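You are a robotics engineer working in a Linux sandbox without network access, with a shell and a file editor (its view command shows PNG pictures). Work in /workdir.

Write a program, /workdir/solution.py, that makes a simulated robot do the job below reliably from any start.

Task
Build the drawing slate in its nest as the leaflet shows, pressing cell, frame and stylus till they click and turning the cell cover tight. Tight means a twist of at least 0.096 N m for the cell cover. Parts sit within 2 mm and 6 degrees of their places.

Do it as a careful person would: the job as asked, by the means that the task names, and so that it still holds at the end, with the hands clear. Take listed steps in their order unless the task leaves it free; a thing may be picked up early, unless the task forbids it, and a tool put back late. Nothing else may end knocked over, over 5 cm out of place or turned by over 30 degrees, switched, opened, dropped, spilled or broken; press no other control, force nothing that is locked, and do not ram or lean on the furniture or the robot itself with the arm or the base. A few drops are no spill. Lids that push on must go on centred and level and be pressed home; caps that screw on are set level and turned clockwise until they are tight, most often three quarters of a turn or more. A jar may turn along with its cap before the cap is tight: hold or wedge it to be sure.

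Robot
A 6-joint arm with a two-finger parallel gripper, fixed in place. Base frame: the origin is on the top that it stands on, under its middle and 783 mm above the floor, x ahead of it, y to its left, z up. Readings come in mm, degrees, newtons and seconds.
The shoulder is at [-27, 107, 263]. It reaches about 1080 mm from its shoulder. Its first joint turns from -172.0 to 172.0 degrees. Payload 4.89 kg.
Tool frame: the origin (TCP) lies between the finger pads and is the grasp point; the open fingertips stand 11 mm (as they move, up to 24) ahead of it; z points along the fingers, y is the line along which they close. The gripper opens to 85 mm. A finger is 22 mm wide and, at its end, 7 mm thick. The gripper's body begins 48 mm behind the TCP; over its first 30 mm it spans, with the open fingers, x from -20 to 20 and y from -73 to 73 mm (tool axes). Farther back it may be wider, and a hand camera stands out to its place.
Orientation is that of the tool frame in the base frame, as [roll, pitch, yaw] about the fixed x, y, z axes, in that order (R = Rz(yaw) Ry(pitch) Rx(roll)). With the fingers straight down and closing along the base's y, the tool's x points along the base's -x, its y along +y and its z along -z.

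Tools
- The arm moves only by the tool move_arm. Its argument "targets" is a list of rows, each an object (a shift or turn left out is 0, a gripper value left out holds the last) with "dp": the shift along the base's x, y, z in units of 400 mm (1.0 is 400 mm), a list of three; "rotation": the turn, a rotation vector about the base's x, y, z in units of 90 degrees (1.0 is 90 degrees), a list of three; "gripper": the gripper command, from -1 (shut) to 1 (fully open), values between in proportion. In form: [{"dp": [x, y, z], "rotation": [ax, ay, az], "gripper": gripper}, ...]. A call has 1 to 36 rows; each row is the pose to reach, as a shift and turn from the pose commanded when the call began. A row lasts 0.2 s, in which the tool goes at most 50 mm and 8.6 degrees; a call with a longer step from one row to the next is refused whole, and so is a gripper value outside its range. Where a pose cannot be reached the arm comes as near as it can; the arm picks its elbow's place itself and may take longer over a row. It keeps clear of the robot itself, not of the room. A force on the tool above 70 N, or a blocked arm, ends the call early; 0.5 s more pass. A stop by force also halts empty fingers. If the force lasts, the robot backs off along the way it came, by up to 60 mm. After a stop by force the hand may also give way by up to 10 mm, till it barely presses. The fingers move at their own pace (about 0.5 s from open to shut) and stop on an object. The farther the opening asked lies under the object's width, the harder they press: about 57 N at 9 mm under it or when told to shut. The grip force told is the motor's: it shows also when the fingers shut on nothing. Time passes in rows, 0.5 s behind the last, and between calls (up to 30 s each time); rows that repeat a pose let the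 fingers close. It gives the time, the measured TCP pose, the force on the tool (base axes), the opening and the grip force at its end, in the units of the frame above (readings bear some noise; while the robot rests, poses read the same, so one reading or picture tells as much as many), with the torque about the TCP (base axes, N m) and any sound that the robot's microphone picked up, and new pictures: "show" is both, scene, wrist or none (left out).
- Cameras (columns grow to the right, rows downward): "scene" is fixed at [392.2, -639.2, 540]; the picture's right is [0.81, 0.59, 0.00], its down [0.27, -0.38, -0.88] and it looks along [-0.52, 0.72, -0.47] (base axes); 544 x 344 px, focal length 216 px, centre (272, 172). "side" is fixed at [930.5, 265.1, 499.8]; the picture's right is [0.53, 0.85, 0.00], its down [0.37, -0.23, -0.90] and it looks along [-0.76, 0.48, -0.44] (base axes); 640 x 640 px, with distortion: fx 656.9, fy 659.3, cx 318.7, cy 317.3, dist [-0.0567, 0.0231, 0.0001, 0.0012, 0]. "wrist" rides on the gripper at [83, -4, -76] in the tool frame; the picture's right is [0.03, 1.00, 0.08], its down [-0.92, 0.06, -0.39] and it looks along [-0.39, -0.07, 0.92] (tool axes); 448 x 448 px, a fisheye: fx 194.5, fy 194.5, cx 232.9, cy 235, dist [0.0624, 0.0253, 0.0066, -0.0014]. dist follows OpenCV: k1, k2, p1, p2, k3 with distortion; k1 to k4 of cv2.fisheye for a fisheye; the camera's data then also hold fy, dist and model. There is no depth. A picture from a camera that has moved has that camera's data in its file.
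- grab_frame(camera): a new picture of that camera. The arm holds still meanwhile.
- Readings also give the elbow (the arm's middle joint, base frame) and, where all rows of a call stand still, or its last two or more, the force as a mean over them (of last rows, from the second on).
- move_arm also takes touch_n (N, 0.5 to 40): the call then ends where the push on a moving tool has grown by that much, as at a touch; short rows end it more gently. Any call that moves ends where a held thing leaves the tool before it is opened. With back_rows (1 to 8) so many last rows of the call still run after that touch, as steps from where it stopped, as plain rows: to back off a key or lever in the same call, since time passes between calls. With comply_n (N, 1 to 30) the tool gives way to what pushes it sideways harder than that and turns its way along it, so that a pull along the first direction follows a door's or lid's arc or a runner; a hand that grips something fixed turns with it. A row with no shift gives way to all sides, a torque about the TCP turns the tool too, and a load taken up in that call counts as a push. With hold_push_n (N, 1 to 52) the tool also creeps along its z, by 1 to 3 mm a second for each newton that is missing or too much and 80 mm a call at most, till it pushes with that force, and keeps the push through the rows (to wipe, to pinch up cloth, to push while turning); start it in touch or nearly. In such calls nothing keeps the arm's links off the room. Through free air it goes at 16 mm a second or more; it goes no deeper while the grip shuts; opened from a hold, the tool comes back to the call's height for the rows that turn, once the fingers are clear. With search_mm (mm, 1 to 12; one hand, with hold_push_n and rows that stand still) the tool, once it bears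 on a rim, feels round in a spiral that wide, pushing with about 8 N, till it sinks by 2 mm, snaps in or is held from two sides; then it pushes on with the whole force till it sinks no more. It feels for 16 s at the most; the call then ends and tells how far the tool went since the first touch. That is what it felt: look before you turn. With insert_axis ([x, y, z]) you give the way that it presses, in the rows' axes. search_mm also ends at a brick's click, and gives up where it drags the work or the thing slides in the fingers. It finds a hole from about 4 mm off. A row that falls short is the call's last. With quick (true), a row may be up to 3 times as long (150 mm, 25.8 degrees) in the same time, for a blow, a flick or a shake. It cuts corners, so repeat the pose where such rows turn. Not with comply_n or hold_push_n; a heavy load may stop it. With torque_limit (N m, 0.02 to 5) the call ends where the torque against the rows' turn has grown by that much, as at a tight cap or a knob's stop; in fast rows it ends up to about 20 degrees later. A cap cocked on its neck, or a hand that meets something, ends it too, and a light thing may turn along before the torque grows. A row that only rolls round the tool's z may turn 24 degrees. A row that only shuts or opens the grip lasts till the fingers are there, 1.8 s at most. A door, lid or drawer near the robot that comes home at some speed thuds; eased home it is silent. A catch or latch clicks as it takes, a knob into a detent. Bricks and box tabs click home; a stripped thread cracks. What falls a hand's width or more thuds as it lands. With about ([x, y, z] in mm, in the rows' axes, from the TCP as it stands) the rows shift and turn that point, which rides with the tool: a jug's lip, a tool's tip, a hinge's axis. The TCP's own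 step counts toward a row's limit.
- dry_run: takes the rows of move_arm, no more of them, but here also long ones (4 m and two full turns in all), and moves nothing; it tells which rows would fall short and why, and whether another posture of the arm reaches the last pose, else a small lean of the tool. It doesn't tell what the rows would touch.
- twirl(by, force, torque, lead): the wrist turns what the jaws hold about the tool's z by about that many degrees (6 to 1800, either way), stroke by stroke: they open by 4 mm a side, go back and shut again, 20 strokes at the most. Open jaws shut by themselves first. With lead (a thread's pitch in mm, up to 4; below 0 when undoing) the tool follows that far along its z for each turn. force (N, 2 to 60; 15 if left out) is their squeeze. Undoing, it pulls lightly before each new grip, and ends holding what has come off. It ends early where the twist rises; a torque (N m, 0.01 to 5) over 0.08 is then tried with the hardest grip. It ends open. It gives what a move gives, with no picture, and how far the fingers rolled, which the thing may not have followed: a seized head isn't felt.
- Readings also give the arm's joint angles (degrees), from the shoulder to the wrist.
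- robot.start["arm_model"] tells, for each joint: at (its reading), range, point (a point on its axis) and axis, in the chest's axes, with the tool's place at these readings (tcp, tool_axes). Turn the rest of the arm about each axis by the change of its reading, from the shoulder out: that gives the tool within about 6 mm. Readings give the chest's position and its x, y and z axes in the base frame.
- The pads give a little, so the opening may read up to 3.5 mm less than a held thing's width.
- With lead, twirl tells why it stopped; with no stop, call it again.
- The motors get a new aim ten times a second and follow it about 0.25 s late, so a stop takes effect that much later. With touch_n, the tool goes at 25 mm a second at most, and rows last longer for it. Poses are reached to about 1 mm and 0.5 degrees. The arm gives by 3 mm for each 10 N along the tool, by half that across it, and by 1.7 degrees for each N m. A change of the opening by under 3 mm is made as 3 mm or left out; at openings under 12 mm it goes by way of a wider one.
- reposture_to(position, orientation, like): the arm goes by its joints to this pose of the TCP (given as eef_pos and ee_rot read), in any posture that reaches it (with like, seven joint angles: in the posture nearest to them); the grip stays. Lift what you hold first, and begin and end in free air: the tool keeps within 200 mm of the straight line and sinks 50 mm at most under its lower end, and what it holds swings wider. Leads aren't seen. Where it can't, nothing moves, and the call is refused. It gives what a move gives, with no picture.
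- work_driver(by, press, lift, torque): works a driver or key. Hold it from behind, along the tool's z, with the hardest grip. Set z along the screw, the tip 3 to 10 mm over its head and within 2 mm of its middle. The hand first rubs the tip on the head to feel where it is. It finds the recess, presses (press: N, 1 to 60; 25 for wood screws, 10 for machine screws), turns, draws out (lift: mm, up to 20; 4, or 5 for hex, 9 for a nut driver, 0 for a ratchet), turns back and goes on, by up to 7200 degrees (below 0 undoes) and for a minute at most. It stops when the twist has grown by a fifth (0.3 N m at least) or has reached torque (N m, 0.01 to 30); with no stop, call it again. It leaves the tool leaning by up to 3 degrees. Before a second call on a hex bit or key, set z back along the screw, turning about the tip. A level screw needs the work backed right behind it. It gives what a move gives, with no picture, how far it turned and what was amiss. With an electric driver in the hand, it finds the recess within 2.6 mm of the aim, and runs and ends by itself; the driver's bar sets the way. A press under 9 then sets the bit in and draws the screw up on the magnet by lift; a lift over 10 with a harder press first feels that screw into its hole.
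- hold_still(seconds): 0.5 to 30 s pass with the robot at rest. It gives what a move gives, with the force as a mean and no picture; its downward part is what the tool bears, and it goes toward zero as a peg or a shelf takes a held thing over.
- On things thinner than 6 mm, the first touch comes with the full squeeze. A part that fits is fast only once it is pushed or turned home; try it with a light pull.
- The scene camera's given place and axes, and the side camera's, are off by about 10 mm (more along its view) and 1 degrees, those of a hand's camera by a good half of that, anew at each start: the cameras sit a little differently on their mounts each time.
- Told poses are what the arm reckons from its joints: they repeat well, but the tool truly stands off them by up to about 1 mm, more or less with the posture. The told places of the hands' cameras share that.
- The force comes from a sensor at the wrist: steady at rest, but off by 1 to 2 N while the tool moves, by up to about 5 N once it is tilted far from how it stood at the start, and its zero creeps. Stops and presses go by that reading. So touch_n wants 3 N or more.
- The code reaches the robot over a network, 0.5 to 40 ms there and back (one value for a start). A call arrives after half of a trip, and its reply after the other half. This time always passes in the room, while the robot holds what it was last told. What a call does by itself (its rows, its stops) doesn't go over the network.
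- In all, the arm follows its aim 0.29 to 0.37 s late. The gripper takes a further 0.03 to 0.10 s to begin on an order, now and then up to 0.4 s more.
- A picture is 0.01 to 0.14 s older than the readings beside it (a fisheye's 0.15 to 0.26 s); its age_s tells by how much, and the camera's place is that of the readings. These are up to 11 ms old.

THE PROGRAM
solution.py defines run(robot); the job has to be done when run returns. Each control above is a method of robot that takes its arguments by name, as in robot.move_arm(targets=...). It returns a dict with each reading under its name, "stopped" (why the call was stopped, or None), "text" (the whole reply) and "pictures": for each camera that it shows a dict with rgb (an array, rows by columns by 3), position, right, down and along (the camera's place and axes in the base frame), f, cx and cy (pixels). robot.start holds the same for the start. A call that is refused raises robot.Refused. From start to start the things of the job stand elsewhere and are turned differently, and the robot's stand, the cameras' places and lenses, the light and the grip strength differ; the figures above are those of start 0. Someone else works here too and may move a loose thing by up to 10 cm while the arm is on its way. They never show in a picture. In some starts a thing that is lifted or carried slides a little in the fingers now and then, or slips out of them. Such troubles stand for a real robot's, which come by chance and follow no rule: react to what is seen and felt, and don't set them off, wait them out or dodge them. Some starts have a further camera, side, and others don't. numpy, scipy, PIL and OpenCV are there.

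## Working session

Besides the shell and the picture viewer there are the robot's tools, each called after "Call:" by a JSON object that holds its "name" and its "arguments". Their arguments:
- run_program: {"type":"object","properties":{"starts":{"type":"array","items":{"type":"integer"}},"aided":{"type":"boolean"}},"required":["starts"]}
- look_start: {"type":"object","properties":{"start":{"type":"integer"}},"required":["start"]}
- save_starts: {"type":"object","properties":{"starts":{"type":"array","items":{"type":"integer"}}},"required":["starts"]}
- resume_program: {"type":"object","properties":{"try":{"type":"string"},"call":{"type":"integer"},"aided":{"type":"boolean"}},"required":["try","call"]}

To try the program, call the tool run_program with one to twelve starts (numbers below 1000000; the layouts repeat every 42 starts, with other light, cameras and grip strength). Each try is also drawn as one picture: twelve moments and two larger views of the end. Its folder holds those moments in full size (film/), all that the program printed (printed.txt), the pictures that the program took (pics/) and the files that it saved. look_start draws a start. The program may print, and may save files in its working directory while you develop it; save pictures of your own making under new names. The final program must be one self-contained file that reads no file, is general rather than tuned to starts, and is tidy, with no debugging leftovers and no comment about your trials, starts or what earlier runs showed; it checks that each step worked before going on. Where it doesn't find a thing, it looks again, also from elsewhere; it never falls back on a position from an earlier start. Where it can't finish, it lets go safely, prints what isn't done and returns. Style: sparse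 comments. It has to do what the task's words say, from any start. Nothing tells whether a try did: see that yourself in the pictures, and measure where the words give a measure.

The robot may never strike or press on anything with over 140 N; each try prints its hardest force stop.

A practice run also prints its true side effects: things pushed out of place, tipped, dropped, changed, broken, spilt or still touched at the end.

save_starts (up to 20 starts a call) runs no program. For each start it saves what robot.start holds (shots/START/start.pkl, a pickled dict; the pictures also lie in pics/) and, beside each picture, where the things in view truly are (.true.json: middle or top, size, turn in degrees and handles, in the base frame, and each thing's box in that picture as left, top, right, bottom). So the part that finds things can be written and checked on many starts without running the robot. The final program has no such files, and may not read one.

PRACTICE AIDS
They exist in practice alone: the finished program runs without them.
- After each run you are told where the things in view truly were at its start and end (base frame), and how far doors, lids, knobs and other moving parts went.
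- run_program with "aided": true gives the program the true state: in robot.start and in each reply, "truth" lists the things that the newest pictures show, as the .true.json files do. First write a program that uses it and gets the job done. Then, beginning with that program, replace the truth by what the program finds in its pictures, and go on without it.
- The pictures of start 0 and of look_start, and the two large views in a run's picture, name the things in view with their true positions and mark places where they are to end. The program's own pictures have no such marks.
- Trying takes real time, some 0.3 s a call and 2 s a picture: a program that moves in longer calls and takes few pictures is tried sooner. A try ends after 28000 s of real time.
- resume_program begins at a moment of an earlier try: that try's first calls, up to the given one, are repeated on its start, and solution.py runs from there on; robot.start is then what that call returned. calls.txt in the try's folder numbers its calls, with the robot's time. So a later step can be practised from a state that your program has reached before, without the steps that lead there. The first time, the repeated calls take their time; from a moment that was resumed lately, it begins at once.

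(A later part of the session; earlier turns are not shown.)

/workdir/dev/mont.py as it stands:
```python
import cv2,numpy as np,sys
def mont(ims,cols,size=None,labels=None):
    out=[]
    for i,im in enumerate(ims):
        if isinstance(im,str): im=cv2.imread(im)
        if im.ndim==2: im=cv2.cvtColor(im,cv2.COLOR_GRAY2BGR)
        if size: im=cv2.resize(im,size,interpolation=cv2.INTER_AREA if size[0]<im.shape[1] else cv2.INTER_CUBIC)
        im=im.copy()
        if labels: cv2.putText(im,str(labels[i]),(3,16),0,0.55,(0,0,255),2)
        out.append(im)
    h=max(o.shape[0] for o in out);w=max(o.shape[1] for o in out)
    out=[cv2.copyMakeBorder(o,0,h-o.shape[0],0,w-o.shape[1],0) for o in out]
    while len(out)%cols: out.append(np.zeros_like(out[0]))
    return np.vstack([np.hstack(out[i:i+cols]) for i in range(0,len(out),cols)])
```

```bash
cd /workdir && cat src/d2_job.py
```

```text
# ---------------------------------------------------------------- choosing a grip

@dataclass
class Move:
    """A way to take a part to a goal; hold is the tool's pose in the part's frame."""
    cost: float
    hold: Pose
    width: float
    spare: float
    goal: Pose = None


def holds(part, leans):
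    asides = (0, -5, 5, -10, 10) if part.name == "slider" else (0, -6, 6) if not part.period else (0,)
    for grip, flip, lean, aside in itertools.product(part.grips, (0, 180), leans, asides):
        shift = np.clip(0.6 * lean, -8, 8) + aside
        if abs(shift) <= max(8, asides[-1]):
            R = down(grip.yaw + flip) @ turn([0, lean, 0])
            rise = max(0, 11 * abs(R[2, 0]) - 0.6)
            middle = grip.at + rise * UP + shift * down(grip.yaw + flip)[:, 0]
            lost = max(0, rise - shift * R[2, 0])
            cost = grip.cost + abs(lean) / 2 + 1.5 * abs(shift) + 2 * abs(aside)
            cost += 6 * lost + 20 * max(0, lost - grip.spare)
            yield Move(cost, Pose(middle - R[:, 2] * tip_length(grip.width), R), grip.width, max(0, grip.spare - lost))


@lru_cache
def finger_points(width, play):
    """The undersides of the fingers as they close on that width from so much farther out."""
    reach = np.arange(0.5, play + 17, 1.3)
    rise = np.interp(reach - play, (7, 7.1, 13, 17), (0, 3.5, 7, 25))
    return np.array([(x, side * (width / 2 + y), tip_length(width) - z)
                     for x in np.linspace(-11, 11, 15) for side in (-1, 1) for y, z in zip(reach, rise)])


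def clutter(view, tool, width):
    """How uneven the picture is where the fingers would come down."""
    steps = []
    for side in (-1, 1):
        spots = corners(np.linspace(-12, 12, 13), side * (width / 2 + np.linspace(3, 13, 6)), [tip_length(width)])
        colours = view.sample(view.project(tool(spots))).reshape(13, 6, 3)
        steps += [norm(np.diff(colours, axis=axis), axis=-1).ravel() for axis in (0, 1)]
    return np.clip(np.concatenate(steps) / 30 - 0.5, 0, 1).mean()


# ---------------------------------------------------------------- the job

@dataclass
class Step:
    name: str
    carrier: str   # the part that its seat is on
    seat: tuple
    depth: float   # the height from which it enters the seat
    slack: float   # how far above the seat it may be let go
    top: float     # the height at which the fingers feel it
    clicks: bool = False


STEPS = [Step("magnet", "back", (-40, 0, FLOOR), 3, 4, 5),
         Step("magnet", "back", (4, 0, FLOOR), 3, 4, 5),
         Step("board", "back", (53, 0, 7.1), 5.6, 2.7, 4.6),
         Step("cell", "board", (0, 15.5, 1.6), 3, 5.6, 3.2, True),
         Step("slider", "back", (16, -37.8, FLOOR), 8, 3.5, 17),
         Step("key", "board", (0, -18.2, 1.6), 4, 2.0, 12.6),
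         Step("screen", "back", (-18, 0, 8.9), 5, 1.8, 4),
         Step("frame", "back", (0, 0, 9.5), 11, 3.6, 6.7, True),
         Step("cover", "frame", (53, 15.5, 4.6), 4, 6.5, 13.6),
         Step("stylus", "frame", (-18, 36, 7.7), 7, 4.0, 8, True)]
TIGHT = 1.5 * 0.096  # N m, with a margin for the sensor
POKES = [(0, 0), (1.2, 0), (-1.2, 0), (0, 1.1), (0, -1.1), (2.5, 0), (-2.5, 0)]


class Job:
    def __init__(self, robot):
        self.arm = Arm(robot)
        self.bench, self.taken_from = None, None
        self.todo, self.done = list(STEPS), []

    def build(self):
        try:
            self.bench = Bench(self.arm)
        except Trouble:
            self.let_go()
            self.bench = Bench(self.arm)
        for _ in range(len(STEPS) + 6):
            self.bench.seated.append(self.install(self.todo[0]))
            self.done.append(self.todo.pop(0))
            if not self.todo or self.todo[0].name in ("screen", "frame"):
                self.review()
            if not self.todo:
                return
        raise Missing("parts keep leaving their seats")

    def seat(self, step):
        bench = self.bench
        carrier = next((seen.pose for seen in bench.seated if seen.part.name == step.carrier), bench.slate)
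        return carrier @ Pose(np.multiply(step.seat, bench.scale))

    def review(self):
        """Takes up again the steps of loose-fitting parts that are no longer seen in their seats."""
        bench = self.bench
        view = bench.look_at(bench.slate([30, -20, 0]), 55)
        for step, seen in list(zip(self.done, bench.seated)):
            if step.name in ("magnet", "slider", "key", "screen") and seen.bareness(view) > 0.2:
                LOG("TROUBLE", step.name, "gone from its seat", seen.bareness(view))
                print(f"Trying the {step.name} again: it is no longer seen in its seat.")
                self.done.remove(step)
                bench.seated.remove(seen)
                bench.leads[step.name].insert(0, seen)
                self.todo = sorted(self.todo + [step], key=STEPS.index)

    def install(self, step):
        """Gets a part home, whatever comes between; gives it as it then sits."""
        goal, trouble = self.seat(step), "it could not be held the right way"
        self.arm.sounds, self.failed = "", []
        self.regrips, self.doubts, self.drags, self.threaded, self.righted = 0, 0, 0, False, False
        for _ in range(14):
            try:
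                if self.bring(step, goal):
                    self.doubts += 1
                    seen = self.finish(step, goal)
                    self.bench.leads[step.name].pop(0)
                    return replace(seen, pose=spun(seen.pose.yaw, [*seen.pose.p[:2], goal.p[2]]))
            except Trouble as error:
                LOG("TROUBLE", step.name, str(error)[:150])
                print(f"Trying the {step.name} again: {error}.")
                trouble, self.righted = error, False
                self.bench.strayed.add(step.name)
                self.let_go()
        raise Missing(f"the {step.name} would not go in: {trouble}")

    def bring(self, step, goal):
        """Puts the part on its seat, or else makes one move toward that; tells which."""
        seen = self.lead = self.uncovered(step.name)
        if step.name in self.bench.strayed and not (self.caught(step) or self.righted) and seen.upturned:
            (self.lay_down if step.name == "key" else self.turn_over)(seen)
            return False
        if self.on_seat(step, seen, goal) and (self.doubts < 2 or self.caught(step) or step.name == "cover"):
            return True
        self.doubts = 0
        if seen.part.body:
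            self.stand_up(seen)
            return False
        if seen.part.size[2] < 6 and sum(apart(tool.p, seen.pose.p) < 20 for tool in self.failed) >= 2 + self.drags:
            self.drags += 2
            self.drag(seen)
            return False

        def seating(seen):
            goals = [(0, goal @ spun(yaw)) for yaw in range(0, 360, seen.part.period or 15)]
            part = replace(seen.part, grips=[grip for grip in seen.part.grips if grip.seats])
            most_lean = 6 if step.name in ("magnet", "cell") else 30
            return self.choose(replace(seen, part=part), goals, most_lean, max(0.0, step.slack - 1.2))
        move = seating(seen)
        if move.cost > 30:
            stops = [(extra + 10 + 25 * self.regrips + seating(Sighting(seen.part, pose)).cost, pose)
                     for extra, pose in self.stops(seen)]
            detour = self.choose(seen, stops)
            if detour.cost <= move.cost:
                self.regrips += 1
                self.shelve(seen, detour)
                return False
        self.pick(seen, move)
        if step.name == "cover":
            self.slide_in(move)
        else:
            self.insert(seen.part, move, step)
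        return True

    def uncovered(self, name):
        """Finds a part, first moving away what lies on it, or a frame close beside it once a grip has failed."""
        bench = self.bench
        seen = bench.find(name)
        for other in bench.others(seen):
            room = 12 if self.failed and other.part.name == "frame" else -3
            if other.part.name in ("frame", "stylus") and other.distance(seen.outline, 2) < room + 7:
                other = bench.find(other.part.name)
                if other.distance(seen.outline, 2) < room:
                    self.shelve(other, self.choose(other, self.clearings(other, (0, -20, 20))))
                    self.failed = []
                    return bench.find(name)
        return seen

    def rest(self, yaw, ahead=0.0):
        """A bare spot on the back's floor, or later on the screen, for changing the grip."""
        place = (-18, 0, 12.9) if any(step.name == "screen" for step in self.done) else (-18, 24, FLOOR)
        return self.bench.slate @ spun(yaw, np.multiply(place, self.bench.scale) + [0, ahead, 0])

    def stops(self, seen):
        """Where a part may be set down on its way, to be taken anew, each with its cost."""
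        if seen.part.size[0] < 22:
            return [(0, self.rest(yaw)) for yaw in range(0, 360, 30)]
        if seen.part.name == "stylus":  # it cannot roll from the diagonals of the frame's window
            return [(0, self.rest(yaw) @ Pose([-2, 0, 0])) for yaw in (-151, -29, 29, 151)]
        turns = [(10, seen.pose @ spun(yaw)) for yaw in (-25, -15, 15, 25) if seen.part.period]
        return turns + [(cost + 30, pose) for cost, pose in self.clearings(seen, (-60, -35, 35, 60))[:12]]

    def clearings(self, seen, turns):
        """Places beside the nest to set a part down, the nearer and roomier the cheaper."""
        bench, goals = self.bench, []
        for x, y, yaw in itertools.product(range(-420, -130, 12), range(-150, 90, 12), turns):
            there = Sighting(seen.part, spun(seen.pose.yaw + yaw, bench.slate([x, y, 8])))
            outline = there.outline
            room = min([other.distance(outline, 2) for other in bench.others(seen)]
                       + [there.distance(other.pose.p, 2) for other in bench.others(seen)]
                       + [-box_distance(bench.slate.inv()(outline)[:, :2] - [-300, -30], [200, 175]).max()])
            goals.append((norm(there.pose.p - seen.pose.p) / 10 + 3 * max(0, 20 - room), there.pose))
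        return sorted(goals, key=lambda goal: goal[0])[:40]

    def choose(self, seen, goals, most_lean=42, drop=0.0):
        """The best grip that serves both where the part lies and so far above one of the goals."""
        arm, depths = self.arm, self.bench.relief(seen)

        def cost_at(tool, width, play, spare):
            cost = arm.strain(tool, width + 4 * play, (0, 35))
            if cost == np.inf or depths(tool(arm.underside))[1] > -3:
                return np.inf
            deep = depths(tool(finger_points(width, play)))
            cost += np.interp(deep, (0, spare, spare + 1, spare + 10), (0, 3 * spare, 40, 70)) @ (1, 0.25)
            return cost if deep[0] < 16 else np.inf
        moves = list(holds(seen.part, range(-most_lean, most_lean + 1, 6)))
        for move in moves:
            tool = seen.pose @ move.hold
            move.cost += cost_at(tool, move.width, 4, move.spare)
            if move.cost < np.inf and seen.views:
                move.cost += 40 * clutter(seen.views[0], tool, move.width)
                alike = [q for q in self.failed if norm(q.p - tool.p) < 7 and abs(q.R[:, 1] @ tool.R[:, 1]) > 0.8]
                move.cost += 25 * len(alike)
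        best = replace(moves[0], cost=np.inf)
        for move in sorted(moves, key=lambda move: move.cost):
            for extra, goal in goals:
                if move.cost + extra + 1 < best.cost:
                    cost = move.cost + extra + cost_at(goal.shifted(drop * UP) @ move.hold, move.width, 2.5, 0.6)
                    if cost < best.cost:
                        best = replace(move, cost=cost, goal=goal)
        return best

    def pick(self, seen, move):
        """Takes a part, and corrects the move's hold to how it truly sits in the fingers."""
        arm, part, pose = self.arm, seen.part, seen.pose
        if not move.goal:
            raise Missing(f"the {part.name} is out of reach")
        LOG("choose", move.cost, move.width, move.hold.p, "lean", 180 - move.hold.tilt, "yaw", wrap((move.goal @ move.hold).yaw + 180 - self.bench.slate.yaw))
        lowest = move.hold(corners((-11, 11), [0], [tip_length(move.width)]))[:, 2].min()
        across = (pose @ move.hold).R[:, 1]
        above, up = part.size[2] - lowest + 5 + pose.tilt / 6, unit(UP - across * across[2])
        arm.travel((pose @ move.hold).shifted((above + 6) * up), self.bench.level, move.width + 16)
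        views = seen.views + [arm.look()]
        pose, match = refine(views, part.shape, pose, (1, 1, pose.tilt > 1, 2))
        pose = levelled(part, pose)
        LOG("pre", pose.p - seen.pose.p, match, sight=Sighting(part, pose, views))
        if match[-1] < 0.2:
            raise Trouble(f"the {part.name} is no longer there")
        tool = pose @ move.hold
        arm.settle(tool.shifted(above * up), move.width + 8)
        self.failed.append(tool)
        fallen = part.name in self.bench.strayed or pose.p[2] < self.bench.slate.p[2] - 5
        if arm.sink(tool.shifted(-2.5 * (fallen and (lowest < 1.4 or part.size[2] < 6)) * up), up):
            LOG("touched", (arm.pose.p - tool.p) @ up)
            if (arm.pose.p - tool.p) @ up > move.spare + 1.8:
                raise Trouble(f"something is in the way beside the {part.name}")
            arm.push(3)
            arm.push(3, gap=move.width - 4)
        else:
            arm.jaws(move.width - 4)
        off = tool.inv()(arm.pose.p) * [1, 0, 1]
        LOG("grip", off, arm.gap - move.width, arm.reply["grasp_force"], shot=1)
        if abs(arm.gap - move.width) > 2.5:
            raise Trouble(f"the {part.name} was not gripped")
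        move.hold, self.taken_from = move.hold @ Pose(off), arm.pose
        body = corners((-0.5, 0, 0.5), (-0.5, 0, 0.5), [0.5]) * part.size
        arm.load = np.c_[move.hold.inv()(body), np.zeros(len(body))]
        self.lead = seen
        arm.through([arm.aim.shifted(12 * up)], step=5)
        self.failed.pop()

    def insert(self, part, move, step):
        """Lowers the held part into its seat, feeling about for it if need be, and lets go."""
        arm, tool = self.arm, move.goal @ move.hold
        above = step.depth + 6
        arm.travel(tool.shifted((above + 5) * UP), self.bench.level + (15 if part.name == "frame" else 0))
        LOG("carried", arm.gap - move.width, shot=1)

        def poke(x, y):
            arm.settle(tool.shifted(tool.R @ [x, y, 0] * [1, 1, 0] + above * UP))
            slid = sag(arm.look(), part, arm.pose @ move.hold.inv())
            arm.feel(above + 3, 1.0)
            LOG("poke", x, y, tool.inv()(arm.pose.p), "slid", slid)
            return arm.pose.p[2] - tool.p[2] - slid
        heights = []
        for x, y in POKES:
            heights.append(poke(x, y))
            if heights[-1] < step.slack or min(heights) < min(max(heights), step.depth) - 1.3:
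                break
        deepest = np.argmin(heights + 0.15 * np.arange(len(heights)))
        if heights[-1] > step.slack and deepest < len(heights) - 1:
            poke(*POKES[deepest])
        self.release(move)

    def slide_in(self, move):
        """Slides the held cover along the frame into its hole; met from above, its thread would jerk the slate up."""
        arm, way = self.arm, 5.5 * self.bench.slate.R[:, 0]
        beside = (move.goal @ move.hold).shifted(10 * UP - way)
        arm.travel(beside.shifted(5 * UP), self.bench.level)
        arm.settle(beside)
        LOG("beside", arm.gap - move.width, shot=1)
        arm.feel(13, 1.0)
        arm.slide(3, way)
        LOG("slid in", (move.goal @ move.hold).inv()(arm.pose.p), arm.reply["ft_force"], arm.reply["moment"])
        self.release(move)

    def release(self, move):
        arm = self.arm
        arm.jaws(move.width + 5)
        self.lead.pose, self.taken_from, arm.load = move.goal, None, arm.load[:0]
        arm.through([arm.aim.shifted(16 * UP)], step=5)

    def shelve(self, seen, move):
        """Sets a part down for the while."""
        self.pick(seen, move)
        self.arm.travel((move.goal @ move.hold).shifted(12 * UP), self.bench.level + 15)
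        self.arm.feel(32, 1.5)
        LOG("shelved", self.arm.pose.p - (move.goal @ move.hold).p, shot=1)
        self.release(move)

    def drag(self, seen):
        """Draws a flat part out of a tight corner, with the fingertips on its top."""
        arm, part, depths = self.arm, seen.part, self.bench.relief(seen)

        def hindrance(points, shift):
            return 9 * sum(max(0, depths(points + share * shift)[0]) for share in np.linspace(0, 1, 9))

        def cost(shift):
            there = seen.pose.shifted(shift)
            return self.choose(Sighting(part, there), [(0, there)], 6).cost + hindrance(seen.outline + 2 * UP, shift)
        shift = min((turn(way * UP) @ [length, 0, 0] for length in (10, 20, 30) for way in range(0, 360, 20)), key=cost)
        top = seen.pose(part.size[2] * UP) + (tip_length(0) - 0.5) * UP
        tools = [Pose(top + ahead * unit(shift), down(yaw)) for ahead in (3, 7) for yaw in range(0, 360, 15)]
        tool = min(tools, key=lambda q: hindrance(q(finger_points(0, 1)), shift) + arm.strain(q, 0, (0, 35)))
        LOG("drag", self.bench.slate.R.T @ shift, cost(shift))
        arm.travel(tool.shifted(8 * UP), self.bench.level, 0)
        if arm.feel(12) and arm.allows(tool.shifted(shift)):
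            arm.slide(3, shift, 1.5, touch_n=10)
            seen.pose = seen.pose.shifted(shift)
        arm.shift(12 * UP)

    def stand_up(self, seen):
        """Lays a fallen key or slider on the bare spot with its top to the front, or tips it upright from there."""
        bench, part, pose = self.bench, seen.part, seen.pose
        resting = norm(pose.p - self.rest(0).p) < 6
        views = seen.views
        if resting:
            views = [bench.look_at(pose.p, 36, yaws=[yaw]) for yaw in range(-100, 101, 20)]
        votes = [chamfer_vote(view, part, refine([view], part.shape, pose, (1, 0, 0, 2))[0]) for view in views]
        LOG("votes", np.array(votes), sight=Sighting(part, pose, views))
        if sum(votes) < 0:
            pose = seen.pose = pose @ spun(180)
        body = pose @ part.body
        way = heading(body.R[:, 2])
        if not resting or abs(wrap(way - bench.slate.yaw + 90)) > 25:
            yaws = 0, -15, 15, -60, 60, -120, 120, 180
            goals = [(abs(yaw) / 2, self.rest(yaw - 90 + pose.yaw - way)) for yaw in yaws]
            return self.shelve(seen, self.choose(seen, goals))
        length, width = bench.parts[part.name].size[2], abs(np.cross(UP, part.body.R[:, 2])) @ part.size
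        self.tip(seen, way, pose.p + (min(12.3, 0.83 * length) - length / 2) * body.R[:, 2] + 0.3 * UP, width, body.p)
        self.righted = True

    def lay_down(self, seen):
        """Takes an upturned key to the bare spot and tips it on its side."""
        self.shelve(seen, self.choose(seen, self.stops(seen)))
        seen = self.bench.find("key")
        pose, (width, _, height), front = seen.pose, seen.part.size, -self.bench.slate.R[:, 1]
        if seen.part.body or norm(pose.p - self.rest(0).p) > 6:
            raise Trouble("the key did not stay where it was put")
        corner = [*pose.p[:2], self.rest(0).p[2] + 0.5] + (12.6 - width / 2) * front
        self.tip(seen, heading(front), corner, width, pose.p + (height * UP - width * front) / 2)

    def turn_over(self, seen):
        """Lays an upturned cell or cover aslant on a seated part, or tips it past its balance from there."""
        slate, R, cell = self.bench.slate, seen.pose.R, seen.part.name == "cell"
        prop = self.seat(STEPS[1])((0, 12, 5)) if cell else self.rest(0)(4.5 * UP)
        middle = seen.pose((1.6 if cell else 4.6) * UP)

        def skew(R):
            return np.hypot(*R[:2, 2]) - R[:, 2] @ slate.R[:, 1]
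        if apart(middle, prop) > (4 if cell else 10) or skew(R) > 0.15:
            turns = turn(np.outer(range(0, 360, 15), UP)) @ R
            return self.shelve(seen, self.choose(seen, [(150 * skew(R), Pose(prop, R)) for R in turns]))
        corner = [*middle[:2], max(self.rest(0).p[2] + 0.8, middle[2] - 6)] + slate.R[:, 1]
        foot = middle + slate.R @ [0, 14, 6]
        self.tip(seen, slate.yaw - 90, corner, seen.part.size[0], foot, 90 if seen.pose.tilt > 14 else 102)

    def tip(self, seen, way, corner, width, foot, angle=90):
        """Pinches a part with the fingers' corners, raises the side that points that way, and sets it on its foot."""
        R = down(way) @ turn([0, 55, 0])
        tool = Pose(corner + R @ [11, 0, -tip_length(width)], R)
        turned = Pose(self.rest(0, 6).p, down(self.bench.slate.yaw + 90) @ turn([0, 55 - angle, 0]) @ R.T) @ Pose(-foot)
        self.shelve(seen, Move(0, seen.pose.inv() @ tool, width, 1.5, turned @ seen.pose))

    def finish(self, step, goal):
        """Checks by eye that the part is on its seat, drives it home, and checks by touch that it is down."""
        seen = self.check(step, goal)
        if not seen:
            raise Trouble(f"the {step.name} is off its seat")
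        home = Pose([*seen.pose.p[:2], goal.p[2]], goal.R)
        if step.name == "cover":
            self.tighten(home.p, seen.pose.yaw)
        self.press(step, home)
        if step.name in ("board", "frame"):
            seen = self.check(step, goal) or seen
        return seen

    def caught(self, step):
        """Whether the part has clicked or threaded in, and so is not to be pulled off again."""
        return self.threaded or step.clicks and "snap" in self.arm.sounds

    def on_seat(self, step, seen, goal):
        """Whether a part lies on its seat, as far as the eye can tell."""
        off, period = goal.inv() @ seen.pose, seen.part.period
        LOG("CHECK", step.name, off.p, off.yaw, off.tilt) if norm(off.p) < 20 else 0
        if self.caught(step):
            return norm(off.p[:2]) < 5
        cocked = seen.part.body or off.tilt > (6 if step.name == "cover" else 15)
        askew = period and abs(wrap(off.yaw, period)) > 5.5
        return not (cocked or askew) and norm(off.p[:2]) < 2.6 and -3.5 < off.p[2] < step.depth + 1.5

    def check(self, step, goal):
        seen = self.bench.inspect(self.bench.parts[step.name].seated(), goal.p, goal)
        return seen if seen and self.on_seat(step, seen, goal) else None

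    def press(self, step, goal):
        arm, k = self.arm, self.bench.scale
        gap, x, y = np.multiply({"frame": (64, -9, 0), "board": (0, 0, -18.2)}.get(step.name, (0, 0, 0)), k)
        top = goal([x, y, step.top * k])
        over = top + (tip_length(gap) + 8) * UP
        tools = [Pose(over, down(goal.yaw + yaw)) for yaw in range(0, 360, 180 if gap else 5)]
        tool = min(tools, key=lambda q: (arm.strain(q, gap, (-8, 16)), -arm.clearance(q, gap)))
        arm.travel(tool, self.bench.level, gap)
        arm.feel(11)
        arm.push(3)
        LOG("press", step.name, arm.tip - top[2])
        if step.name == "magnet" and arm.tip > top[2] + 1.1:
            arm.push(9, search_mm=2.5)
        if step.name == "frame" and self.caught(step) and arm.tip > top[2] + 1.2:  # the slate rides on the nest's rim
            arm.slide(8, 4 * unit(self.seat(step).p - goal.p))
            LOG("slid home", self.seat(step).p - goal.p, arm.tip - top[2], arm.reply["ft_force"])
        for force in (8, 14, 20, 27, 34, 42, 50) if step.clicks else ():
            if "snap" not in arm.sounds:
                arm.push(force, **({"search_mm": 2.5} if (step.name, force) == ("cell", 34) else {}))
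                LOG("push", force, arm.tip - top[2], arm.sounds)
        for _ in range(1 + step.clicks):
            arm.push(3)
        height = arm.tip - top[2]
        LOG("HEIGHT", step.name, height, arm.sounds)
        arm.shift(12 * UP)
        if abs(height) > 1.2 or step.clicks and "snap" not in arm.sounds and height > 0.6:
            self.doubts += not step.clicks
            raise Trouble(f"the {step.name} is not down on its seat")

    def arc(self, axis):
        """The poses of a clockwise stroke about the cover, leaning as far as the leaflet makes it needful."""
        arm, arcs = self.arm, []
        for lean in (0, -3, -6, -9, -12, -16, 5):
            R = down(arm.bearing(axis)) @ turn([0, lean, 0])
            hold = Pose((6.8 * self.bench.scale + 10 * abs(R[2, 0])) * UP - R[:, 2] * tip_length(15), R)
            poses = [spun(yaw, axis) @ hold for yaw in np.arange(150, -151, -1.5)]
            for allowed, run in itertools.groupby(poses, lambda q: arm.allows(q, 30, (0, 12))):
                run = list(run)
                spare = max(0, len(run) - 125) // 2
                arcs.append((allowed * min(len(run), 90) - abs(lean), run[spare:spare + 125]))
        return max(arcs, key=lambda arc: arc[0])[1]

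    def tighten(self, axis, fin):
        """Turns the cover by the faces or the ends of its fin, stroke by stroke, till it is tight."""
        arm, arc = self.arm, self.arc(axis)
        for count in range(12):
            stroke = list(itertools.dropwhile(lambda q: abs(wrap(q.yaw - fin, 90)) > 0.8, arc))
            if len(stroke) < 6:
                raise Missing("there is no room to turn the cover")
            width = self.bench.scale * (4.7 if abs(wrap(stroke[0].yaw - fin, 180)) < 45 else 25)
            arm.travel(stroke[0].shifted(12 * UP), -np.inf if count else self.bench.level, width + 9)
            arm.settle(arm.aim)
            if arm.feel(min(12, 10.5 + count / 2), 1.5) and arm.pose.p[2] > stroke[0].p[2] + 4:
                raise Trouble("the fingers did not get round the cover's fin")
            zero = arm.reply["moment"][2]
            arm.jaws(width - 7)
            LOG("stroke", len(stroke), 180 - stroke[0].tilt, width, arm.gap - width, arm.reply["ft_force"], arm.reply["moment"][2] * 10, zero * 10)
            tight = self.screw(stroke[1:], zero)
            LOG("turned", wrap(stroke[0].yaw - arm.pose.yaw), arm.tip - axis[2], arm.reply["moment"][2] * 10, arm.sounds)
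            fin += arm.pose.yaw - stroke[0].yaw
            self.threaded = True
            arm.follow([arm.pose] * 2)
            arm.jaws(width + 9)
            arm.shift((stroke[0].p[2] + 12 - arm.aim.p[2]) * UP, 5)
            if tight:
                return
        raise Trouble("the cover's thread did not take")

    def screw(self, stroke, zero):
        """Runs a stroke, briskly while the cover turns freely and else step by step; tells whether it came tight."""
        arm, twists = self.arm, []
        while stroke and sum(twists[-3:]) < 3 * TIGHT:
            if len(twists) >= 3 and max(twists[-2:]) < 0.06:
                arm.push(4, stroke[:1] * 2 + stroke[:-1:2] + stroke[-1:], torque_limit=0.1)
                reached = np.argmin([abs(wrap(q.yaw - arm.pose.yaw)) for q in stroke])
                stroke, twists = stroke[reached + 1:], []
                LOG("brisk", len(stroke), arm.reply["moment"][2] * 10)
            else:
                q = stroke.pop(0)
                arm.follow([Pose([*q.p[:2], arm.aim.p[2]], q.R)] * 3)
                twists.append(arm.reply["moment"][2] - zero)
                LOG("twist", twists[-1] * 10)
                if twists[-1] > 2 * TIGHT:
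                    return True
        return sum(twists[-3:]) >= 3 * TIGHT

    def let_go(self):
        """Puts back what is held, opens the fingers and lifts them clear."""
        arm = self.arm
        if self.taken_from:
            if "left the tool" in arm.reply["text"] or arm.reply["grasp_force"] < 3:
                self.lead.pose = Pose([*arm.pose.p[:2], self.bench.slate.p[2]])
            else:
                with suppress(Trouble):
                    arm.travel(self.taken_from.shifted(8 * UP), self.bench.level)
                arm.feel(arm.tip - self.bench.slate.p[2] + 10, 1.5)
        self.taken_from, arm.load = None, arm.load[:0]
        arm.jaws(arm.gap + 6)
        level = self.bench.level if self.bench else 90
        arm.shift(max(0.0, level - arm.pose.p[2]) * UP, 8)

    def withdraw(self):
        with suppress(Trouble):
            self.let_go()
            if self.bench:
                self.bench.look_at(self.bench.slate([-60, -20, 0]), 140)


def run(robot):
    job = Job(robot)
    try:
        job.build()
    except Exception as error:
        print(f"Stopped: {error}. Not done: {', '.join(step.name for step in job.todo) or 'the last check'}.")
    job.withdraw()
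```

```bash
cd /workdir && cat src/c_arm.py && cat src/d1_bench.py
```

```text
# ---------------------------------------------------------------- arm

GIVE = 0.29  # mm for each newton along the tool


class Arm:
    """Moves the tool, keeping track of the commanded pose that the rows refer to."""

    def __init__(self, robot):
        self.robot, self.reply = robot, robot.start
        self.aim = self.pose
        self.mount, self.balance = Pose(), 1.0
        self.room = lambda points: np.full(len(points), np.inf)
        self.exits = lambda point: []
        model = robot.start["arm_model"]
        point, axis = np.array(model["point"], float), np.array(model["axis"], float)
        self.shoulder = point[0] + robot.start["chest position"]
        self.offset = (point[6] - point[0]) @ axis[1]
        self.span = sum(norm(np.cross(point[b] - point[a], axis[1])) for a, b in ((1, 3), (3, 4)))
        self.wrist = abs((point[6] - point[4]) @ axis[5])
        self.hand = abs((model["tcp"] - point[5]) @ axis[6])
        camera = robot.start["pictures"]["wrist"]
        lens = self.pose.inv() @ Pose(camera["position"], np.c_[camera["right"], camera["down"], camera["along"]])
        self.eye, housing = lens.p, lens(-14 * UP)
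        self.balls = np.array([[0, 0, z, 39] for z in range(-100, -290, -20)] + [[*housing, 28], [50, 0, -105, 18]]
                              + [[-50, y, z, 11] for y in (-7, 7) for z in (-85, -97, -108)]
                              + [[0, y, -62, 24] for y in (-15, 15)], float)
        self.underside = np.r_[lens(corners(range(-21, 22, 3), range(-21, 22, 3), [2])),
                               corners(range(-60, -35, 3), range(-15, 16, 3), [-74])]
        self.load = np.zeros((0, 4))
        self.sounds = ""

    @property
    def pose(self):
        return tool_pose(self.reply)

    @property
    def gap(self):
        return self.reply["finger_gap"]

    @property
    def tip(self):
        """Height of the fingertips' lowest corner."""
        return self.pose(corners((-11, 11), [0], [tip_length(self.gap)]))[:, 2].min()

    def bearing(self, p):
        """Angle of the first joint that brings the wrist over p."""
        v = np.asarray(p) - self.shoulder
        return heading(v) - np.degrees(np.arcsin(min(1.0, self.offset / np.hypot(*v[:2]))))

    def posture(self, pose):
        """Spare reach (mm) and the last joint's angle at a pose."""
        along = pose.R[:, 2]
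        centre = pose.p - self.hand * along
        out, side, _ = turn([0, 0, self.bearing(centre)]).T
        link = unit(np.cross(along, side))
        arm = centre - self.wrist * link - self.shoulder
        roll = np.degrees(np.arctan2(np.cross(pose.R[:, 0], link) @ along, -pose.R[:, 0] @ link))
        stretch = np.hypot(arm @ out, arm[2])
        return min(self.span - stretch, stretch - 190), roll

    def clearance(self, pose, gap):
        finger = np.linspace([0, 42 + gap / 10, -62, 23], [0, gap / 2 + 3, tip_length(gap) - 7, 13], 5)
        finger[-1, 3] = 4
        balls = np.r_[self.balls, self.load, finger, finger * [1, -1, 1, 1]]
        return np.min(self.room(pose(balls[:, :3])) - balls[:, 3]) - 5

    def strain(self, pose, gap=0.0, rises=(0,)):
        """Grows as a pose, or one so far above it, nears the arm's limits or the leaflet; infinite beyond them."""
        spare, roll = self.posture(pose)
        room = min(self.clearance(pose.shifted(rise * UP), gap) for rise in rises)
        margins = np.array([spare - 8, 168 - abs(roll), 2 * room])
        return np.inf if margins.min() < 0 else np.maximum(0, 20 - margins).sum() / 3 + abs(roll) / 60

    def allows(self, pose, gap=0.0, rises=(0,)):
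        return self.strain(pose, gap, rises) < np.inf

    def line(self, a, b, step=45.0, spin=8.0):
        """Poses from a to b, rolling the way that the last joint's range permits."""
        def split(pose):
            lean = swing(-UP, pose.R[:, 2])
            roll = wrap(heading(-turn(-lean) @ pose.R[:, 0]) - self.bearing(pose.p))
            return np.r_[pose.p, lean, roll + self.bearing(pose.p)]
        a, b = split(a), split(b)
        count = max(1, int(np.ceil(max(norm((b - a)[:3]) / step, norm((b - a)[3:]) * 1.1 / spin))))
        return [Pose(x[:3], turn(x[3:6]) @ down(x[6])) for x in np.linspace(a, b, count + 1)[1:]]

    def follow(self, poses, gap=None, **options):
        """Runs the poses as rows; tells why the arm stopped early, if it did."""
        for first in range(0, len(poses), 36):
            part = poses[first:first + 36]
            rows = [{"dp": ((q.p - self.aim.p) / 400).tolist(),
                     "rotation": (turn_of(q.R @ self.aim.R.T) / 90).tolist()} for q in part]
            if gap is not None:
                rows = [dict(row, gripper=float(np.clip(gap / 42.5 - 1, -1, 1))) for row in rows]
            try:
                self.reply = self.robot.move_arm(targets=rows, **options)
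            except self.robot.Refused as refusal:
                raise Trouble(str(refusal)) from refusal
            self.sounds += str(self.reply.get("heard", ""))
            short = [line for line in self.reply["text"].splitlines() if "out of reach" in line]
            stopped = self.reply["stopped"] or " ".join(short)
            self.aim = self.pose if stopped else part[-1]
            if "left the tool" in stopped and len(self.load):
                raise Trouble("it slipped out of the fingers")
            if stopped:
                return stopped
        return ""

    def through(self, poses, gap=None, step=45.0):
        """Moves through free air."""
        rows = [q for a, b in zip([self.aim] + poses, poses) for q in self.line(a, b, step)]
        stopped = self.follow(rows + rows[-1:] * 2, gap)
        if norm(self.pose.p - self.aim.p) > 1.3 or norm(turn_of(self.pose.R @ self.aim.R.T)) > 1:
            self.aim = self.pose
        if stopped:
            raise Trouble(stopped)

    def travel(self, goal, level, gap=None):
        """Goes up to the level, over to the goal round the leaflet, and down."""
        start, end = (q.shifted(UP * max(0.0, level - q.p[2])) for q in (self.aim, goal))
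        narrow, wide = sorted((self.gap, self.gap if gap is None else gap))
        if wide > narrow + 2 and start.p[2] > self.aim.p[2] + 1:
            self.through([start])

        def margin(route, gap=narrow):
            rows = [q for a, b in zip(route, route[1:]) for q in self.line(a, b, 15, 10)]
            return min(0.0, *(min(self.clearance(q, gap), self.posture(q)[0] - 4) for q in rows))
        if margin([start, end, goal], wide) == 0:
            return self.through([start, end, goal], gap)
        ways = [(start.p, end.p), (start.p, start.p), (end.p, end.p)]
        ways += itertools.product([start.p] + self.exits(start.p), [end.p] + self.exits(end.p))
        route = max(([start, Pose(a, start.R), Pose(b, end.R), end] for a, b in ways), key=margin)
        if margin(route + [goal]) < margin([start, start]) - 6:
            raise Trouble("there is no way for the arm")
        self.through(route, gap if gap == narrow else None)
        self.through([end, end, goal], gap)

    def settle(self, goal, gap=None):
        """Comes to a pose closely; the joints ignore tiny steps, so each try starts from a little way off."""
        for count, angle in enumerate((90, 270, 45, 225, 135, 315, 0, 180)):
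            aside = goal.shifted(turn([0, 0, self.bearing(goal.p) + angle]) @ [2, 0, 3])
            self.through([aside, aside, goal], gap, 20)
            if apart(goal.p, self.pose.p) < 0.3 + 0.05 * count:
                break

    def shift(self, by, step=20.0, **options):
        return self.follow(self.line(self.aim, self.aim.shifted(by), step), **options)

    def feel(self, depth, step=1.2, up=UP):
        """Tells whether sinking met something; the sensor is noisy on the move, so an early touch has to repeat."""
        end = self.aim.p @ up - depth
        touched = self.shift(-depth * up, step, touch_n=3.5)
        if touched and self.aim.p @ up > end + 5:
            touched = self.shift((end - self.aim.p @ up) * up, step, touch_n=3.5) or self.pose.p @ up > end + 3
        return bool(touched)

    def sink(self, goal, up=UP):
        """Feels its way down to just the goal's height; tells whether it met something."""
        for _ in range(3):
            short = (self.pose.p - goal.p) @ up
            if short > 0.3 and self.feel(short, 1.5, up):
                return True
        return False

    def jaws(self, gap):
        self.follow([self.aim] * 3, gap)

    def push(self, force, poses=None, **options):
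        """Bears down with a force; the commanded pose then lies deeper than the tool by the arm's give."""
        stopped = self.follow(poses or [self.aim] * 6, hold_push_n=force, **options)
        along = self.aim.R[:, 2]
        unloaded = self.pose.p - GIVE * np.array(self.reply["ft_force"])
        self.aim = self.aim.shifted(along * ((unloaded - self.aim.p) @ along))
        return stopped

    def slide(self, force, by, step=0.4, **options):
        self.push(force)
        self.push(force, self.line(self.aim, self.aim.shifted(by), step), **options)

    def look(self):
        picture = self.robot.grab_frame(camera="wrist")["pictures"]["wrist"]
        return View(picture, self.pose, self.gap, self.mount, self.balance)


# ---------------------------------------------------------------- the bench and where things are on it

HAND_YAWS = range(-165, 166, 15)


def box_distance(points, half):
    """Signed distance from a box about the origin."""
    beyond = abs(points) - half
    return norm(np.maximum(beyond, 0), axis=-1) + np.minimum(beyond.max(-1), 0)


@dataclass(eq=False)
class Sighting:
    part: Part
    pose: Pose
    views: list = None

    def distance(self, points, axes=3):
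        half = self.part.size / 2
        return box_distance((self.pose.inv()(points) - half * UP)[..., :axes], half[:axes]).min()

    @property
    def outline(self):
        return self.pose(self.part.shape.edges[::3, 0])

    @property
    def upturned(self):
        """Whether it shows its underside: a key's has no chamfer, and a cell's or a cover's is blank."""
        if self.part.name == "key" and not self.part.body:
            return np.mean([face_width(view, self.part, self.pose) for view in self.views]) > 0.83
        return self.part.name in ("cell", "cover") and max(unevenness(view, self.pose) for view in self.views) < 0.035

    def bareness(self, view):
        """The share of its top's place where the blue back, the green board or a dark hole shows instead."""
        spots = np.vstack([circle(20) * size / 20 for size in (0.2, 0.4, 0.55)])
        red, green, blue = view.sample(view.project(self.pose(np.c_[spots, np.ones(len(spots))] * self.part.size))).T
        return np.mean((np.maximum(green, blue) > 1.15 * red + 3) | (red < 110 * bool(self.part.colour)))


class Bench:
    """Finds the nest, the leaflet and the loose parts with the hand camera."""

    def __init__(self, arm):
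        self.arm, arm.mount = arm, Pose()
        self.leads, self.seated, self.posts, self.strayed, self.surveys = {}, [], [], set(), 0
        self.slate = self.find_nest()
        arm.room, arm.exits = self.room_unseen, self.exits
        views = self.study_nest()
        self.parts = make_parts(self.scale)
        self.survey(views)

    @property
    def level(self):
        return self.slate.p[2] + 60

    def find_nest(self):
        arm = self.arm
        ahead = arm.bearing(arm.pose.p)
        for bearing in np.clip(ahead + np.array([0, 35, 70, 15, -35, -70]), -165, 165):
            over = arm.shoulder * [1, 1, 0] + turn([0, 0, bearing]) @ [590, arm.offset, 330]
            with suppress(Trouble):
                arm.travel(Pose(over, down(bearing) @ turn([0, -15, 0])), 200)
                slate = spot_nest(arm.look())
                if slate:
                    return slate
        raise Trouble("the nest was not found")

    def room_unseen(self, points):
        """Distance from all the space beyond the nest's far end, where the leaflet stands."""
        x, y, z = self.slate.inv()(points).T
        return np.max([95 - x, (0.5 * z - 110 - y) * 0.89, z - 285], 0)

    def exits(self, point):
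        """Places to back away to from the leaflet."""
        x, y, z = self.slate.inv()(point)
        return list(self.slate([(min(x, -50), y, z), (-100, -140, z), (x - 40, min(y, -190), z)]))

    def study_nest(self):
        arm = self.arm

        def view(x, y, height, yaw):
            R = down(self.slate.yaw + yaw)
            pose = Pose(self.slate([x, y, height]) - R @ arm.eye * [1, 1, 0], R)
            arm.travel(pose.shifted(min(0, arm.clearance(pose, 85)) * self.slate.R[:, 0]), self.level + 10, 85)
            return arm.look()
        views = [view(-40, -10, 120, 0)]
        arm.balance, self.slate = white_balance(views[0]), spot_nest(views[0]) or self.slate
        views += [view(0, 30, 60, -90), view(-60, 0, 60, 0), view(0, -30, 60, 90)]
        self.slate, k, _ = calibrate(views, self.slate)
        arm.travel(Pose(self.slate([-18 * k, 26 * k, 46]), down(self.slate.yaw)), self.level, 0)
        if not arm.feel(50, 1.8):
            raise Trouble("the slate's back was not felt where it was seen")
        arm.push(3)
        rise = arm.tip - FLOOR * k - self.slate.p[2]
        self.slate, arm.mount.p = self.slate.shifted(rise * UP), arm.mount.p + rise * views[0].told.R[2]
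        views += [view(-28, 78, 42, -70), view(-45, 0, 42, 0), view(-28, -78, 42, 70)]
        self.slate, self.scale, match = calibrate(views, self.slate, level_known=True)
        if match < 0.3:
            raise Trouble("the slate's back was not made out")
        return views

    def look_at(self, point, height, above=1.0, yaws=HAND_YAWS):
        """A picture with the camera (1) or the fingers (0) above a point, as nearly as the room allows."""
        arm, options = self.arm, []
        bearing = arm.bearing(point)
        out, side, _ = turn([0, 0, bearing]).T
        for yaw, lean, short in itertools.product(yaws, (0, 10, 20, 30), (0, 25, -40, 60, -100, 120)):
            R = turn(-lean * side) @ down(bearing + yaw)
            over = point - short * out - R @ (above * arm.eye + (1 - above) * 30 * UP)
            pose = Pose([*over[:2], self.slate.p[2] + height], R)
            cost = lean / 3 + abs(short) / 3 + norm(turn_of(R @ arm.aim.R.T)) / 60 + arm.strain(pose, 85)
            options.append((cost, pose))
        for cost, pose in sorted(options, key=lambda option: option[0])[:60:12]:
            if cost < np.inf:
                with suppress(Trouble):
                    arm.travel(pose, self.level, 85)
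                    return arm.look()
        raise Trouble("a place could not be looked at")

    def survey(self, nest_views=()):
        """Looks the bench over and notes where each part may be; each round looks from other places."""
        step = np.array([-45, 35, 0]) * (0, 1, -1)[self.surveys % 3]
        self.surveys += 1
        views = []
        for place in ((-10, 30), (-190, 30), (-350, 20), (-330, -140), (-130, -150), (20, -160), (170, -180)):
            with suppress(Trouble):
                views.append(self.look_at(self.slate([*place, 0] + step), 115))
        if nest_views:
            beyond = [self.slate @ spun(yaw, (118, -85, -8)) for yaw in range(-8, 9, 2)]
            corner, _ = search([*nest_views, *views], LEAFLET, beyond, 30, 2)
            self.to_leaflet = (corner @ Pose(R=turn([-28, 0, 0]))).inv()
            self.arm.room = lambda points: box_distance(self.to_leaflet(points) - [230, 2, 160], [230, 5, 165])
        for name, part in self.parts.items():
            hits = [(score - apart(pose.p, view.pose.p) / 2500, pose) for view in views if self.wanted(name)
                    for guise in self.looks(name) for score, pose in spot(view, guise, self.slate.p[2], self.free)]
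            self.leads[name] = []
            for _, pose in sorted(hits, key=lambda hit: -hit[0]):
                if all(norm(pose.p - lead.pose.p) > 25 for lead in self.leads[name]):
                    self.leads[name].append(Sighting(part, pose))
            del self.leads[name][5:]

    def wanted(self, name):
        return (2 if name == "magnet" else 1) - sum(seen.part.name == name for seen in self.seated)

    def looks(self, name):
        return [self.parts[name]] + (guises(self.parts[name]) if name in self.strayed else [])

    def others(self, seen):
        """The other loose parts, each where it most likely lies."""
        return [lead for name, leads in self.leads.items() for lead in leads[name == seen.part.name:self.wanted(name)]]

    def free(self, part, eye, points):
        """Where a loose part may be seen: not in the leaflet's drawings, on the belt, or in what only looks like it."""
        a, b = self.to_leaflet(eye), self.to_leaflet(points)
        crossing = a + (b - a) * a[1] / (a[1] - b[..., 1:2] + 1e-9)
        free = (a[1] * b[..., 1] > 0) | (crossing[..., 0] < 0) | (crossing[..., 2] < 0)
        eye, points = self.slate.inv()(eye), self.slate.inv()(points)

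        def ground(z):
            return (eye + (points - eye) * (z - eye[2]) / (points[..., 2:] - eye[2]))[..., :2]
        for seen in self.seated:
            if seen.part.name in ("magnet", "cell") and not part.shape.tone.any():
                top = self.slate.inv()(seen.pose(5 * UP))
                free &= norm(ground(top[2]) - top[:2], axis=-1) > seen.part.size[0] / 2 + 4
        for z in (-8, 2):
            beyond = (abs(ground(z)) - self.parts["frame"].size[:2] / 2).max(-1)
            if part.colour in (is_orange, is_glaring, is_yellow):
                free &= (beyond < 0) | (beyond > 23)
            elif part.name == "key":
                free &= beyond < 38
        return free & (points[..., 1] < 150 + part.size[0] / 2) & (points[..., 1] > -290)

    def inspect(self, part, near, seat=None):
        """Looks closely for a part about a point, or just at a seat, and measures it."""
        height = 45 + part.size[0] / 4
        for _ in range(2):
            top = self.look_at(near, height)
            hits = []
            for level in (near[2], *(self.slate.p[2] + np.array([6, -7]))):
                hits += [(score - apart(pose.p, near) / 300, pose)
                         for score, pose in spot(top, part, level, self.free) if score > part.fair]
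            if part.name == "magnet":
                cell = self.parts["cell"]
                crosses = [pose.p for score, pose in spot(top, cell, near[2], self.free) if score > cell.fair + 0.05]
                hits = [hit for hit in hits if all(apart(hit[1].p, p) > 12 for p in crosses)]
            if seat:
                hits = [hit for hit in hits if apart(hit[1].p, seat.p) < 25] or [(0, seat)]
            if not hits:
                return None
            rough = max(hits, key=lambda hit: hit[0])[1]
            near, off = rough.p, apart(rough.p, near)
            if off < 25:
                break
        views = [top, self.look_at(near, height, above=0)]
        posture, pose, match = measure(views, part, rough)
        if match.min() < 0.45 and match.max() > part.sure:
            now = heading(-self.arm.pose.R[:, 0]) - self.arm.bearing(near)
            with suppress(Trouble):
                views.append(self.look_at(near, height, 0, [yaw for yaw in HAND_YAWS if abs(wrap(yaw - now)) > 65]))
                posture, pose, match = measure(views, part, rough)
        LOG("inspect", part.name, self.slate.inv()(pose.p), wrap(pose.yaw - self.slate.yaw), pose.tilt, match, bool(posture.body), sight=Sighting(posture, pose, views))
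        second, best = np.sort(match)[-2:]
        credible = 0.35 * second + 0.65 * best > part.sure and second > 0.15 and pose.p[2] > self.slate.p[2] - 14
        return Sighting(posture, pose, views) if credible else None

    def find(self, name):
        for again in range(4):
            if again:
                self.survey()
            leads = self.leads[name]
            while leads:
                near = leads.pop(0).pose.p
                for seen in filter(None, (self.inspect(guise, near) for guise in self.looks(name))):
                    leads.insert(0, seen)
                    x, y, z = self.slate.inv()(seen.pose.p)
                    if (x < -110 or y < -80) and 3 < z < 8.5 and seen.pose.tilt < 3:
                        self.posts += [seen.pose(self.scale * post @ np.eye(2, 3)) for post in SUPPORTS.get(name, [])]
                    return seen
            if again:
                self.strayed.add(name)
        raise Missing(f"the {name} was not found")

    def trays(self, seen):
        """Points of the pale parts trays that lie round a part."""
        view, level = seen.views[0], self.slate.p[2] - 2.3
        plan = Plan(view, Pose([*seen.pose.p[:2], level]), seen.part.size[0] + 70, 0.35)
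        pale = np.uint8(is_grey(plan.rgb) & (plan.rgb.min(-1) > 115) & plan.clear)
        own = cv2.convexHull(np.int32(plan.cells(view.on_level(view.project(seen.outline), level))))
        cv2.polylines(cv2.fillConvexPoly(pale, own, 0), [own], True, 0, 8)
        return plan.points[cv2.morphologyEx(pale, cv2.MORPH_OPEN, disc(3)) > 0]

    def relief(self, seen):
        """All else on the bench, as a function that tells how deep points reach into it and into a margin round it."""
        k, to_map = self.scale, (self.slate @ Pose([-560, -340, 0])).inv()
        back = self.parts["frame"].size[:2]
        flats = [(outline * k, z * k) for outline, z in RELIEF] + [(oblong(*back + 40), -2), (oblong(*back + 10), 1.7)]
        flats = [self.slate(np.c_[outline, np.full(len(outline), z)]) for outline, z in flats] + self.posts
        for thing in self.others(seen) + self.seated:
            points = thing.part.shape.edges[:, 0]
            levels = np.round(points[:, 2])
            flats += [thing.pose(points[levels == z]) + (0 if thing.views else 6) * UP for z in np.unique(levels)]
        ground = min(-2.3, to_map(seen.outline)[:, 2].min(), to_map(seen.pose.p)[2])
        heights = np.full((1200, 1900), ground, np.float32)

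        def cells(points):
            x, y, _ = np.int32(2 * to_map(points).T + 0.5)
            return np.clip(y, 0, 1199), np.clip(x, 0, 1899)
        if seen.views:
            heights[cells(self.trays(seen))] = -2.3
        for flat in sorted(map(to_map, flats), key=lambda flat: flat[:, 2].max()):
            cv2.fillConvexPoly(heights, cv2.convexHull(np.int32(np.round(2 * flat[:, :2]))), flat[:, 2].max())
        heights = np.dstack([heights, cv2.dilate(heights, disc(3))])

        def depths(points):
            slope = -2 * self.arm.room(points)[:, None] - (6, 2)
            return np.maximum(slope, heights[cells(points)] - to_map(points)[:, 2:]).max(0)
        return depths
```

```bash
cd /workdir && ls runs/089_start8434/pics | wc -l && ls runs/089_start8434/pics | tail -20 && wc -l runs/089_start8434/calls.txt && tail -20 runs/089_start8434/calls.txt | cut -c1-200 && cat dev/pairs.py && cat dev/lib.py | head -80
```

```text
296
692_wrist.json
692_wrist.png
699_wrist.json
699_wrist.png
704_wrist.json
704_wrist.png
711_wrist.json
711_wrist.png
718_wrist.json
718_wrist.png
726_wrist.json
726_wrist.png
730_wrist.json
730_wrist.png
732_wrist.json
732_wrist.png
741_wrist.json
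741_wrist.png
745_wrist.json
745_wrist.png
688 runs/089_start8434/calls.txt
669 1210.5 s move_arm
670 1210.6 s grab_frame
671 1213.9 s move_arm
672 1215.5 s move_arm
673 1215.5 s grab_frame
674 1219.6 s move_arm
675 1219.6 s grab_frame
676 1221.4 s move_arm
677 1225.0 s move_arm
678 1227.7 s move_arm
679 1229.5 s move_arm
680 1231.4 s move_arm
681 1232.3 s move_arm
682 1233.6 s move_arm
683 1236.9 s move_arm
684 1236.9 s grab_frame
685 1238.2 s move_arm
686 1239.0 s move_arm
687 1241.2 s move_arm
688 1241.2 s grab_frame
import sys,glob
r=sys.argv[1]; a,b=map(int,sys.argv[2:4])
G=[int(l.split()[0]) for l in open(f'runs/{r}/calls.txt') if 'grab' in l]
P=sorted(int(f.split('/')[-1].split('_')[0]) for f in glob.glob(f'runs/{r}/pics/*wrist.png'))
print(len(G),len(P),[(g,p) for g,p in zip(G,P[-len(G):]) if a<=p<=b])
import sys,glob,pickle,os,re
sys.path.insert(0,'/workdir/dev')
from mont import mont
for f in sorted(glob.glob('/workdir/src/*.py')): exec(compile(open(f).read(),f,'exec'))
np.set_printoptions(suppress=True,precision=2,linewidth=200)
def survey(s):
    f=sorted(g for g in glob.glob(f'/workdir/runs/*_start{s}/log.pkl') if 9<=int(g.split('/')[-2][:3])<=SURV)[-1]
    d=pickle.load(open(f,'rb')); m=Pose(); V=[]
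    for l in d['L']:
        v=View(l['pic'],Pose(l['p'],l['R']),l['gap'],m); v.tag=l['tag']; v.truth=l['truth']; v.l=l; V.append(v)
    return V,Pose(*d['S']),m
SURV=13
def truth(V,name):
    for v in V:
        t=[t for t in v.truth if t['name']==name]
        if t: return t
def bgr(x): return np.ascontiguousarray(np.clip(x,0,255).astype(np.uint8)[:,:,::-1])
def mosaic(V,S,step=1.5):
    acc=0;w=0
    for v in V:
        if v.tag in('over','nest'):
            P=Plan(v,S@Pose([-110,-50,0]),(760,500),step)
            G=P.place(np.stack(np.meshgrid(np.arange(P.rgb.shape[1]),np.arange(P.rgb.shape[0])),-1))
            k=(P.clear+1e-9)*(200/np.linalg.norm(G-v.pose.p,axis=-1))**30
            acc=acc+P.rgb*k[...,None];w=w+k[...,None]
    return bgr((acc/w)[::-1])
def close0():
    L=pickle.load(open('/workdir/runs/006_start0/log.pkl','rb')); x=np.load('/workdir/dev/x0.npy'); m=Pose(x[:3],turn(x[3:])); V=[]
    for l in L:
        v=View(l['pic'],tool_pose(dict(eef_pos=l['p'],ee_rot=l['rot'])),l['gap'],m); v.tag=l['tag']; v.truth=l['truth']; v.l=l; V.append(v)
    return V,m
class Zoom:
    """perspective crop aimed at a point"""
    def __init__(s,v,P,size,n=400,up=None):
        d=unit(np.array(P,float)-v.pose.p); ex=unit(np.cross(d,UP if up is None else up)); ey=np.cross(d,ex)
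        s.v=v; s.P=np.array(P,float); s.R=np.array([ex,ey,d]).T; s.k=n/size; s.n=n
        g=(np.arange(n)-(n-1)/2)/s.k; X,Y=np.meshgrid(g,g)
        uv=v.project(s.P+X[...,None]*ex+Y[...,None]*ey).astype(np.float32)
        s.im=bgr(cv2.remap(v.rgb,uv,None,cv2.INTER_CUBIC))
    def px(s,Q):
        q=(np.asarray(Q,float)-s.v.pose.p)@s.R; D=np.linalg.norm(s.P-s.v.pose.p)
        return q[...,:2]/q[...,2:]*D*s.k+(s.n-1)/2
    def dots(s,Q,c=(0,0,255),r=1):
        for p in s.px(Q).reshape(-1,2): cv2.circle(s.im,(int(p[0]*8),int(p[1]*8)),int(r*8),c,-1,cv2.LINE_AA,3)
        return s
def cal(s):
    V,S,m=survey(s); p,R,k,m.p,m.R=pickle.load(open('/workdir/dev/cal.pkl','rb'))[s]
    g=white_balance([v for v in V if v.tag=='nest'][0])
    for v in V: v.clear=v._clear_mask(); v.rgb=np.float32(v.rgb*g)
    return V,Pose(p,R),k
def runlog(r,last=True):
    d=pickle.load(open(glob.glob(f'/workdir/runs/{r}/log.pkl')[0],'rb')); m=Pose(*d['L'][-1]['mount']); V=[]
    for l in d['L']:
        v=View(l['pic'],Pose(l['p'],l['R']),l['gap'],m,l.get('balance',1)); v.tag=l['tag']; v.truth=l.get('truth') or []; v.l=l; V.append(v)
    p,R,k=d['L'][0].get('S',(0*UP,np.eye(3),1))
    return V,Pose(p,R),k
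```

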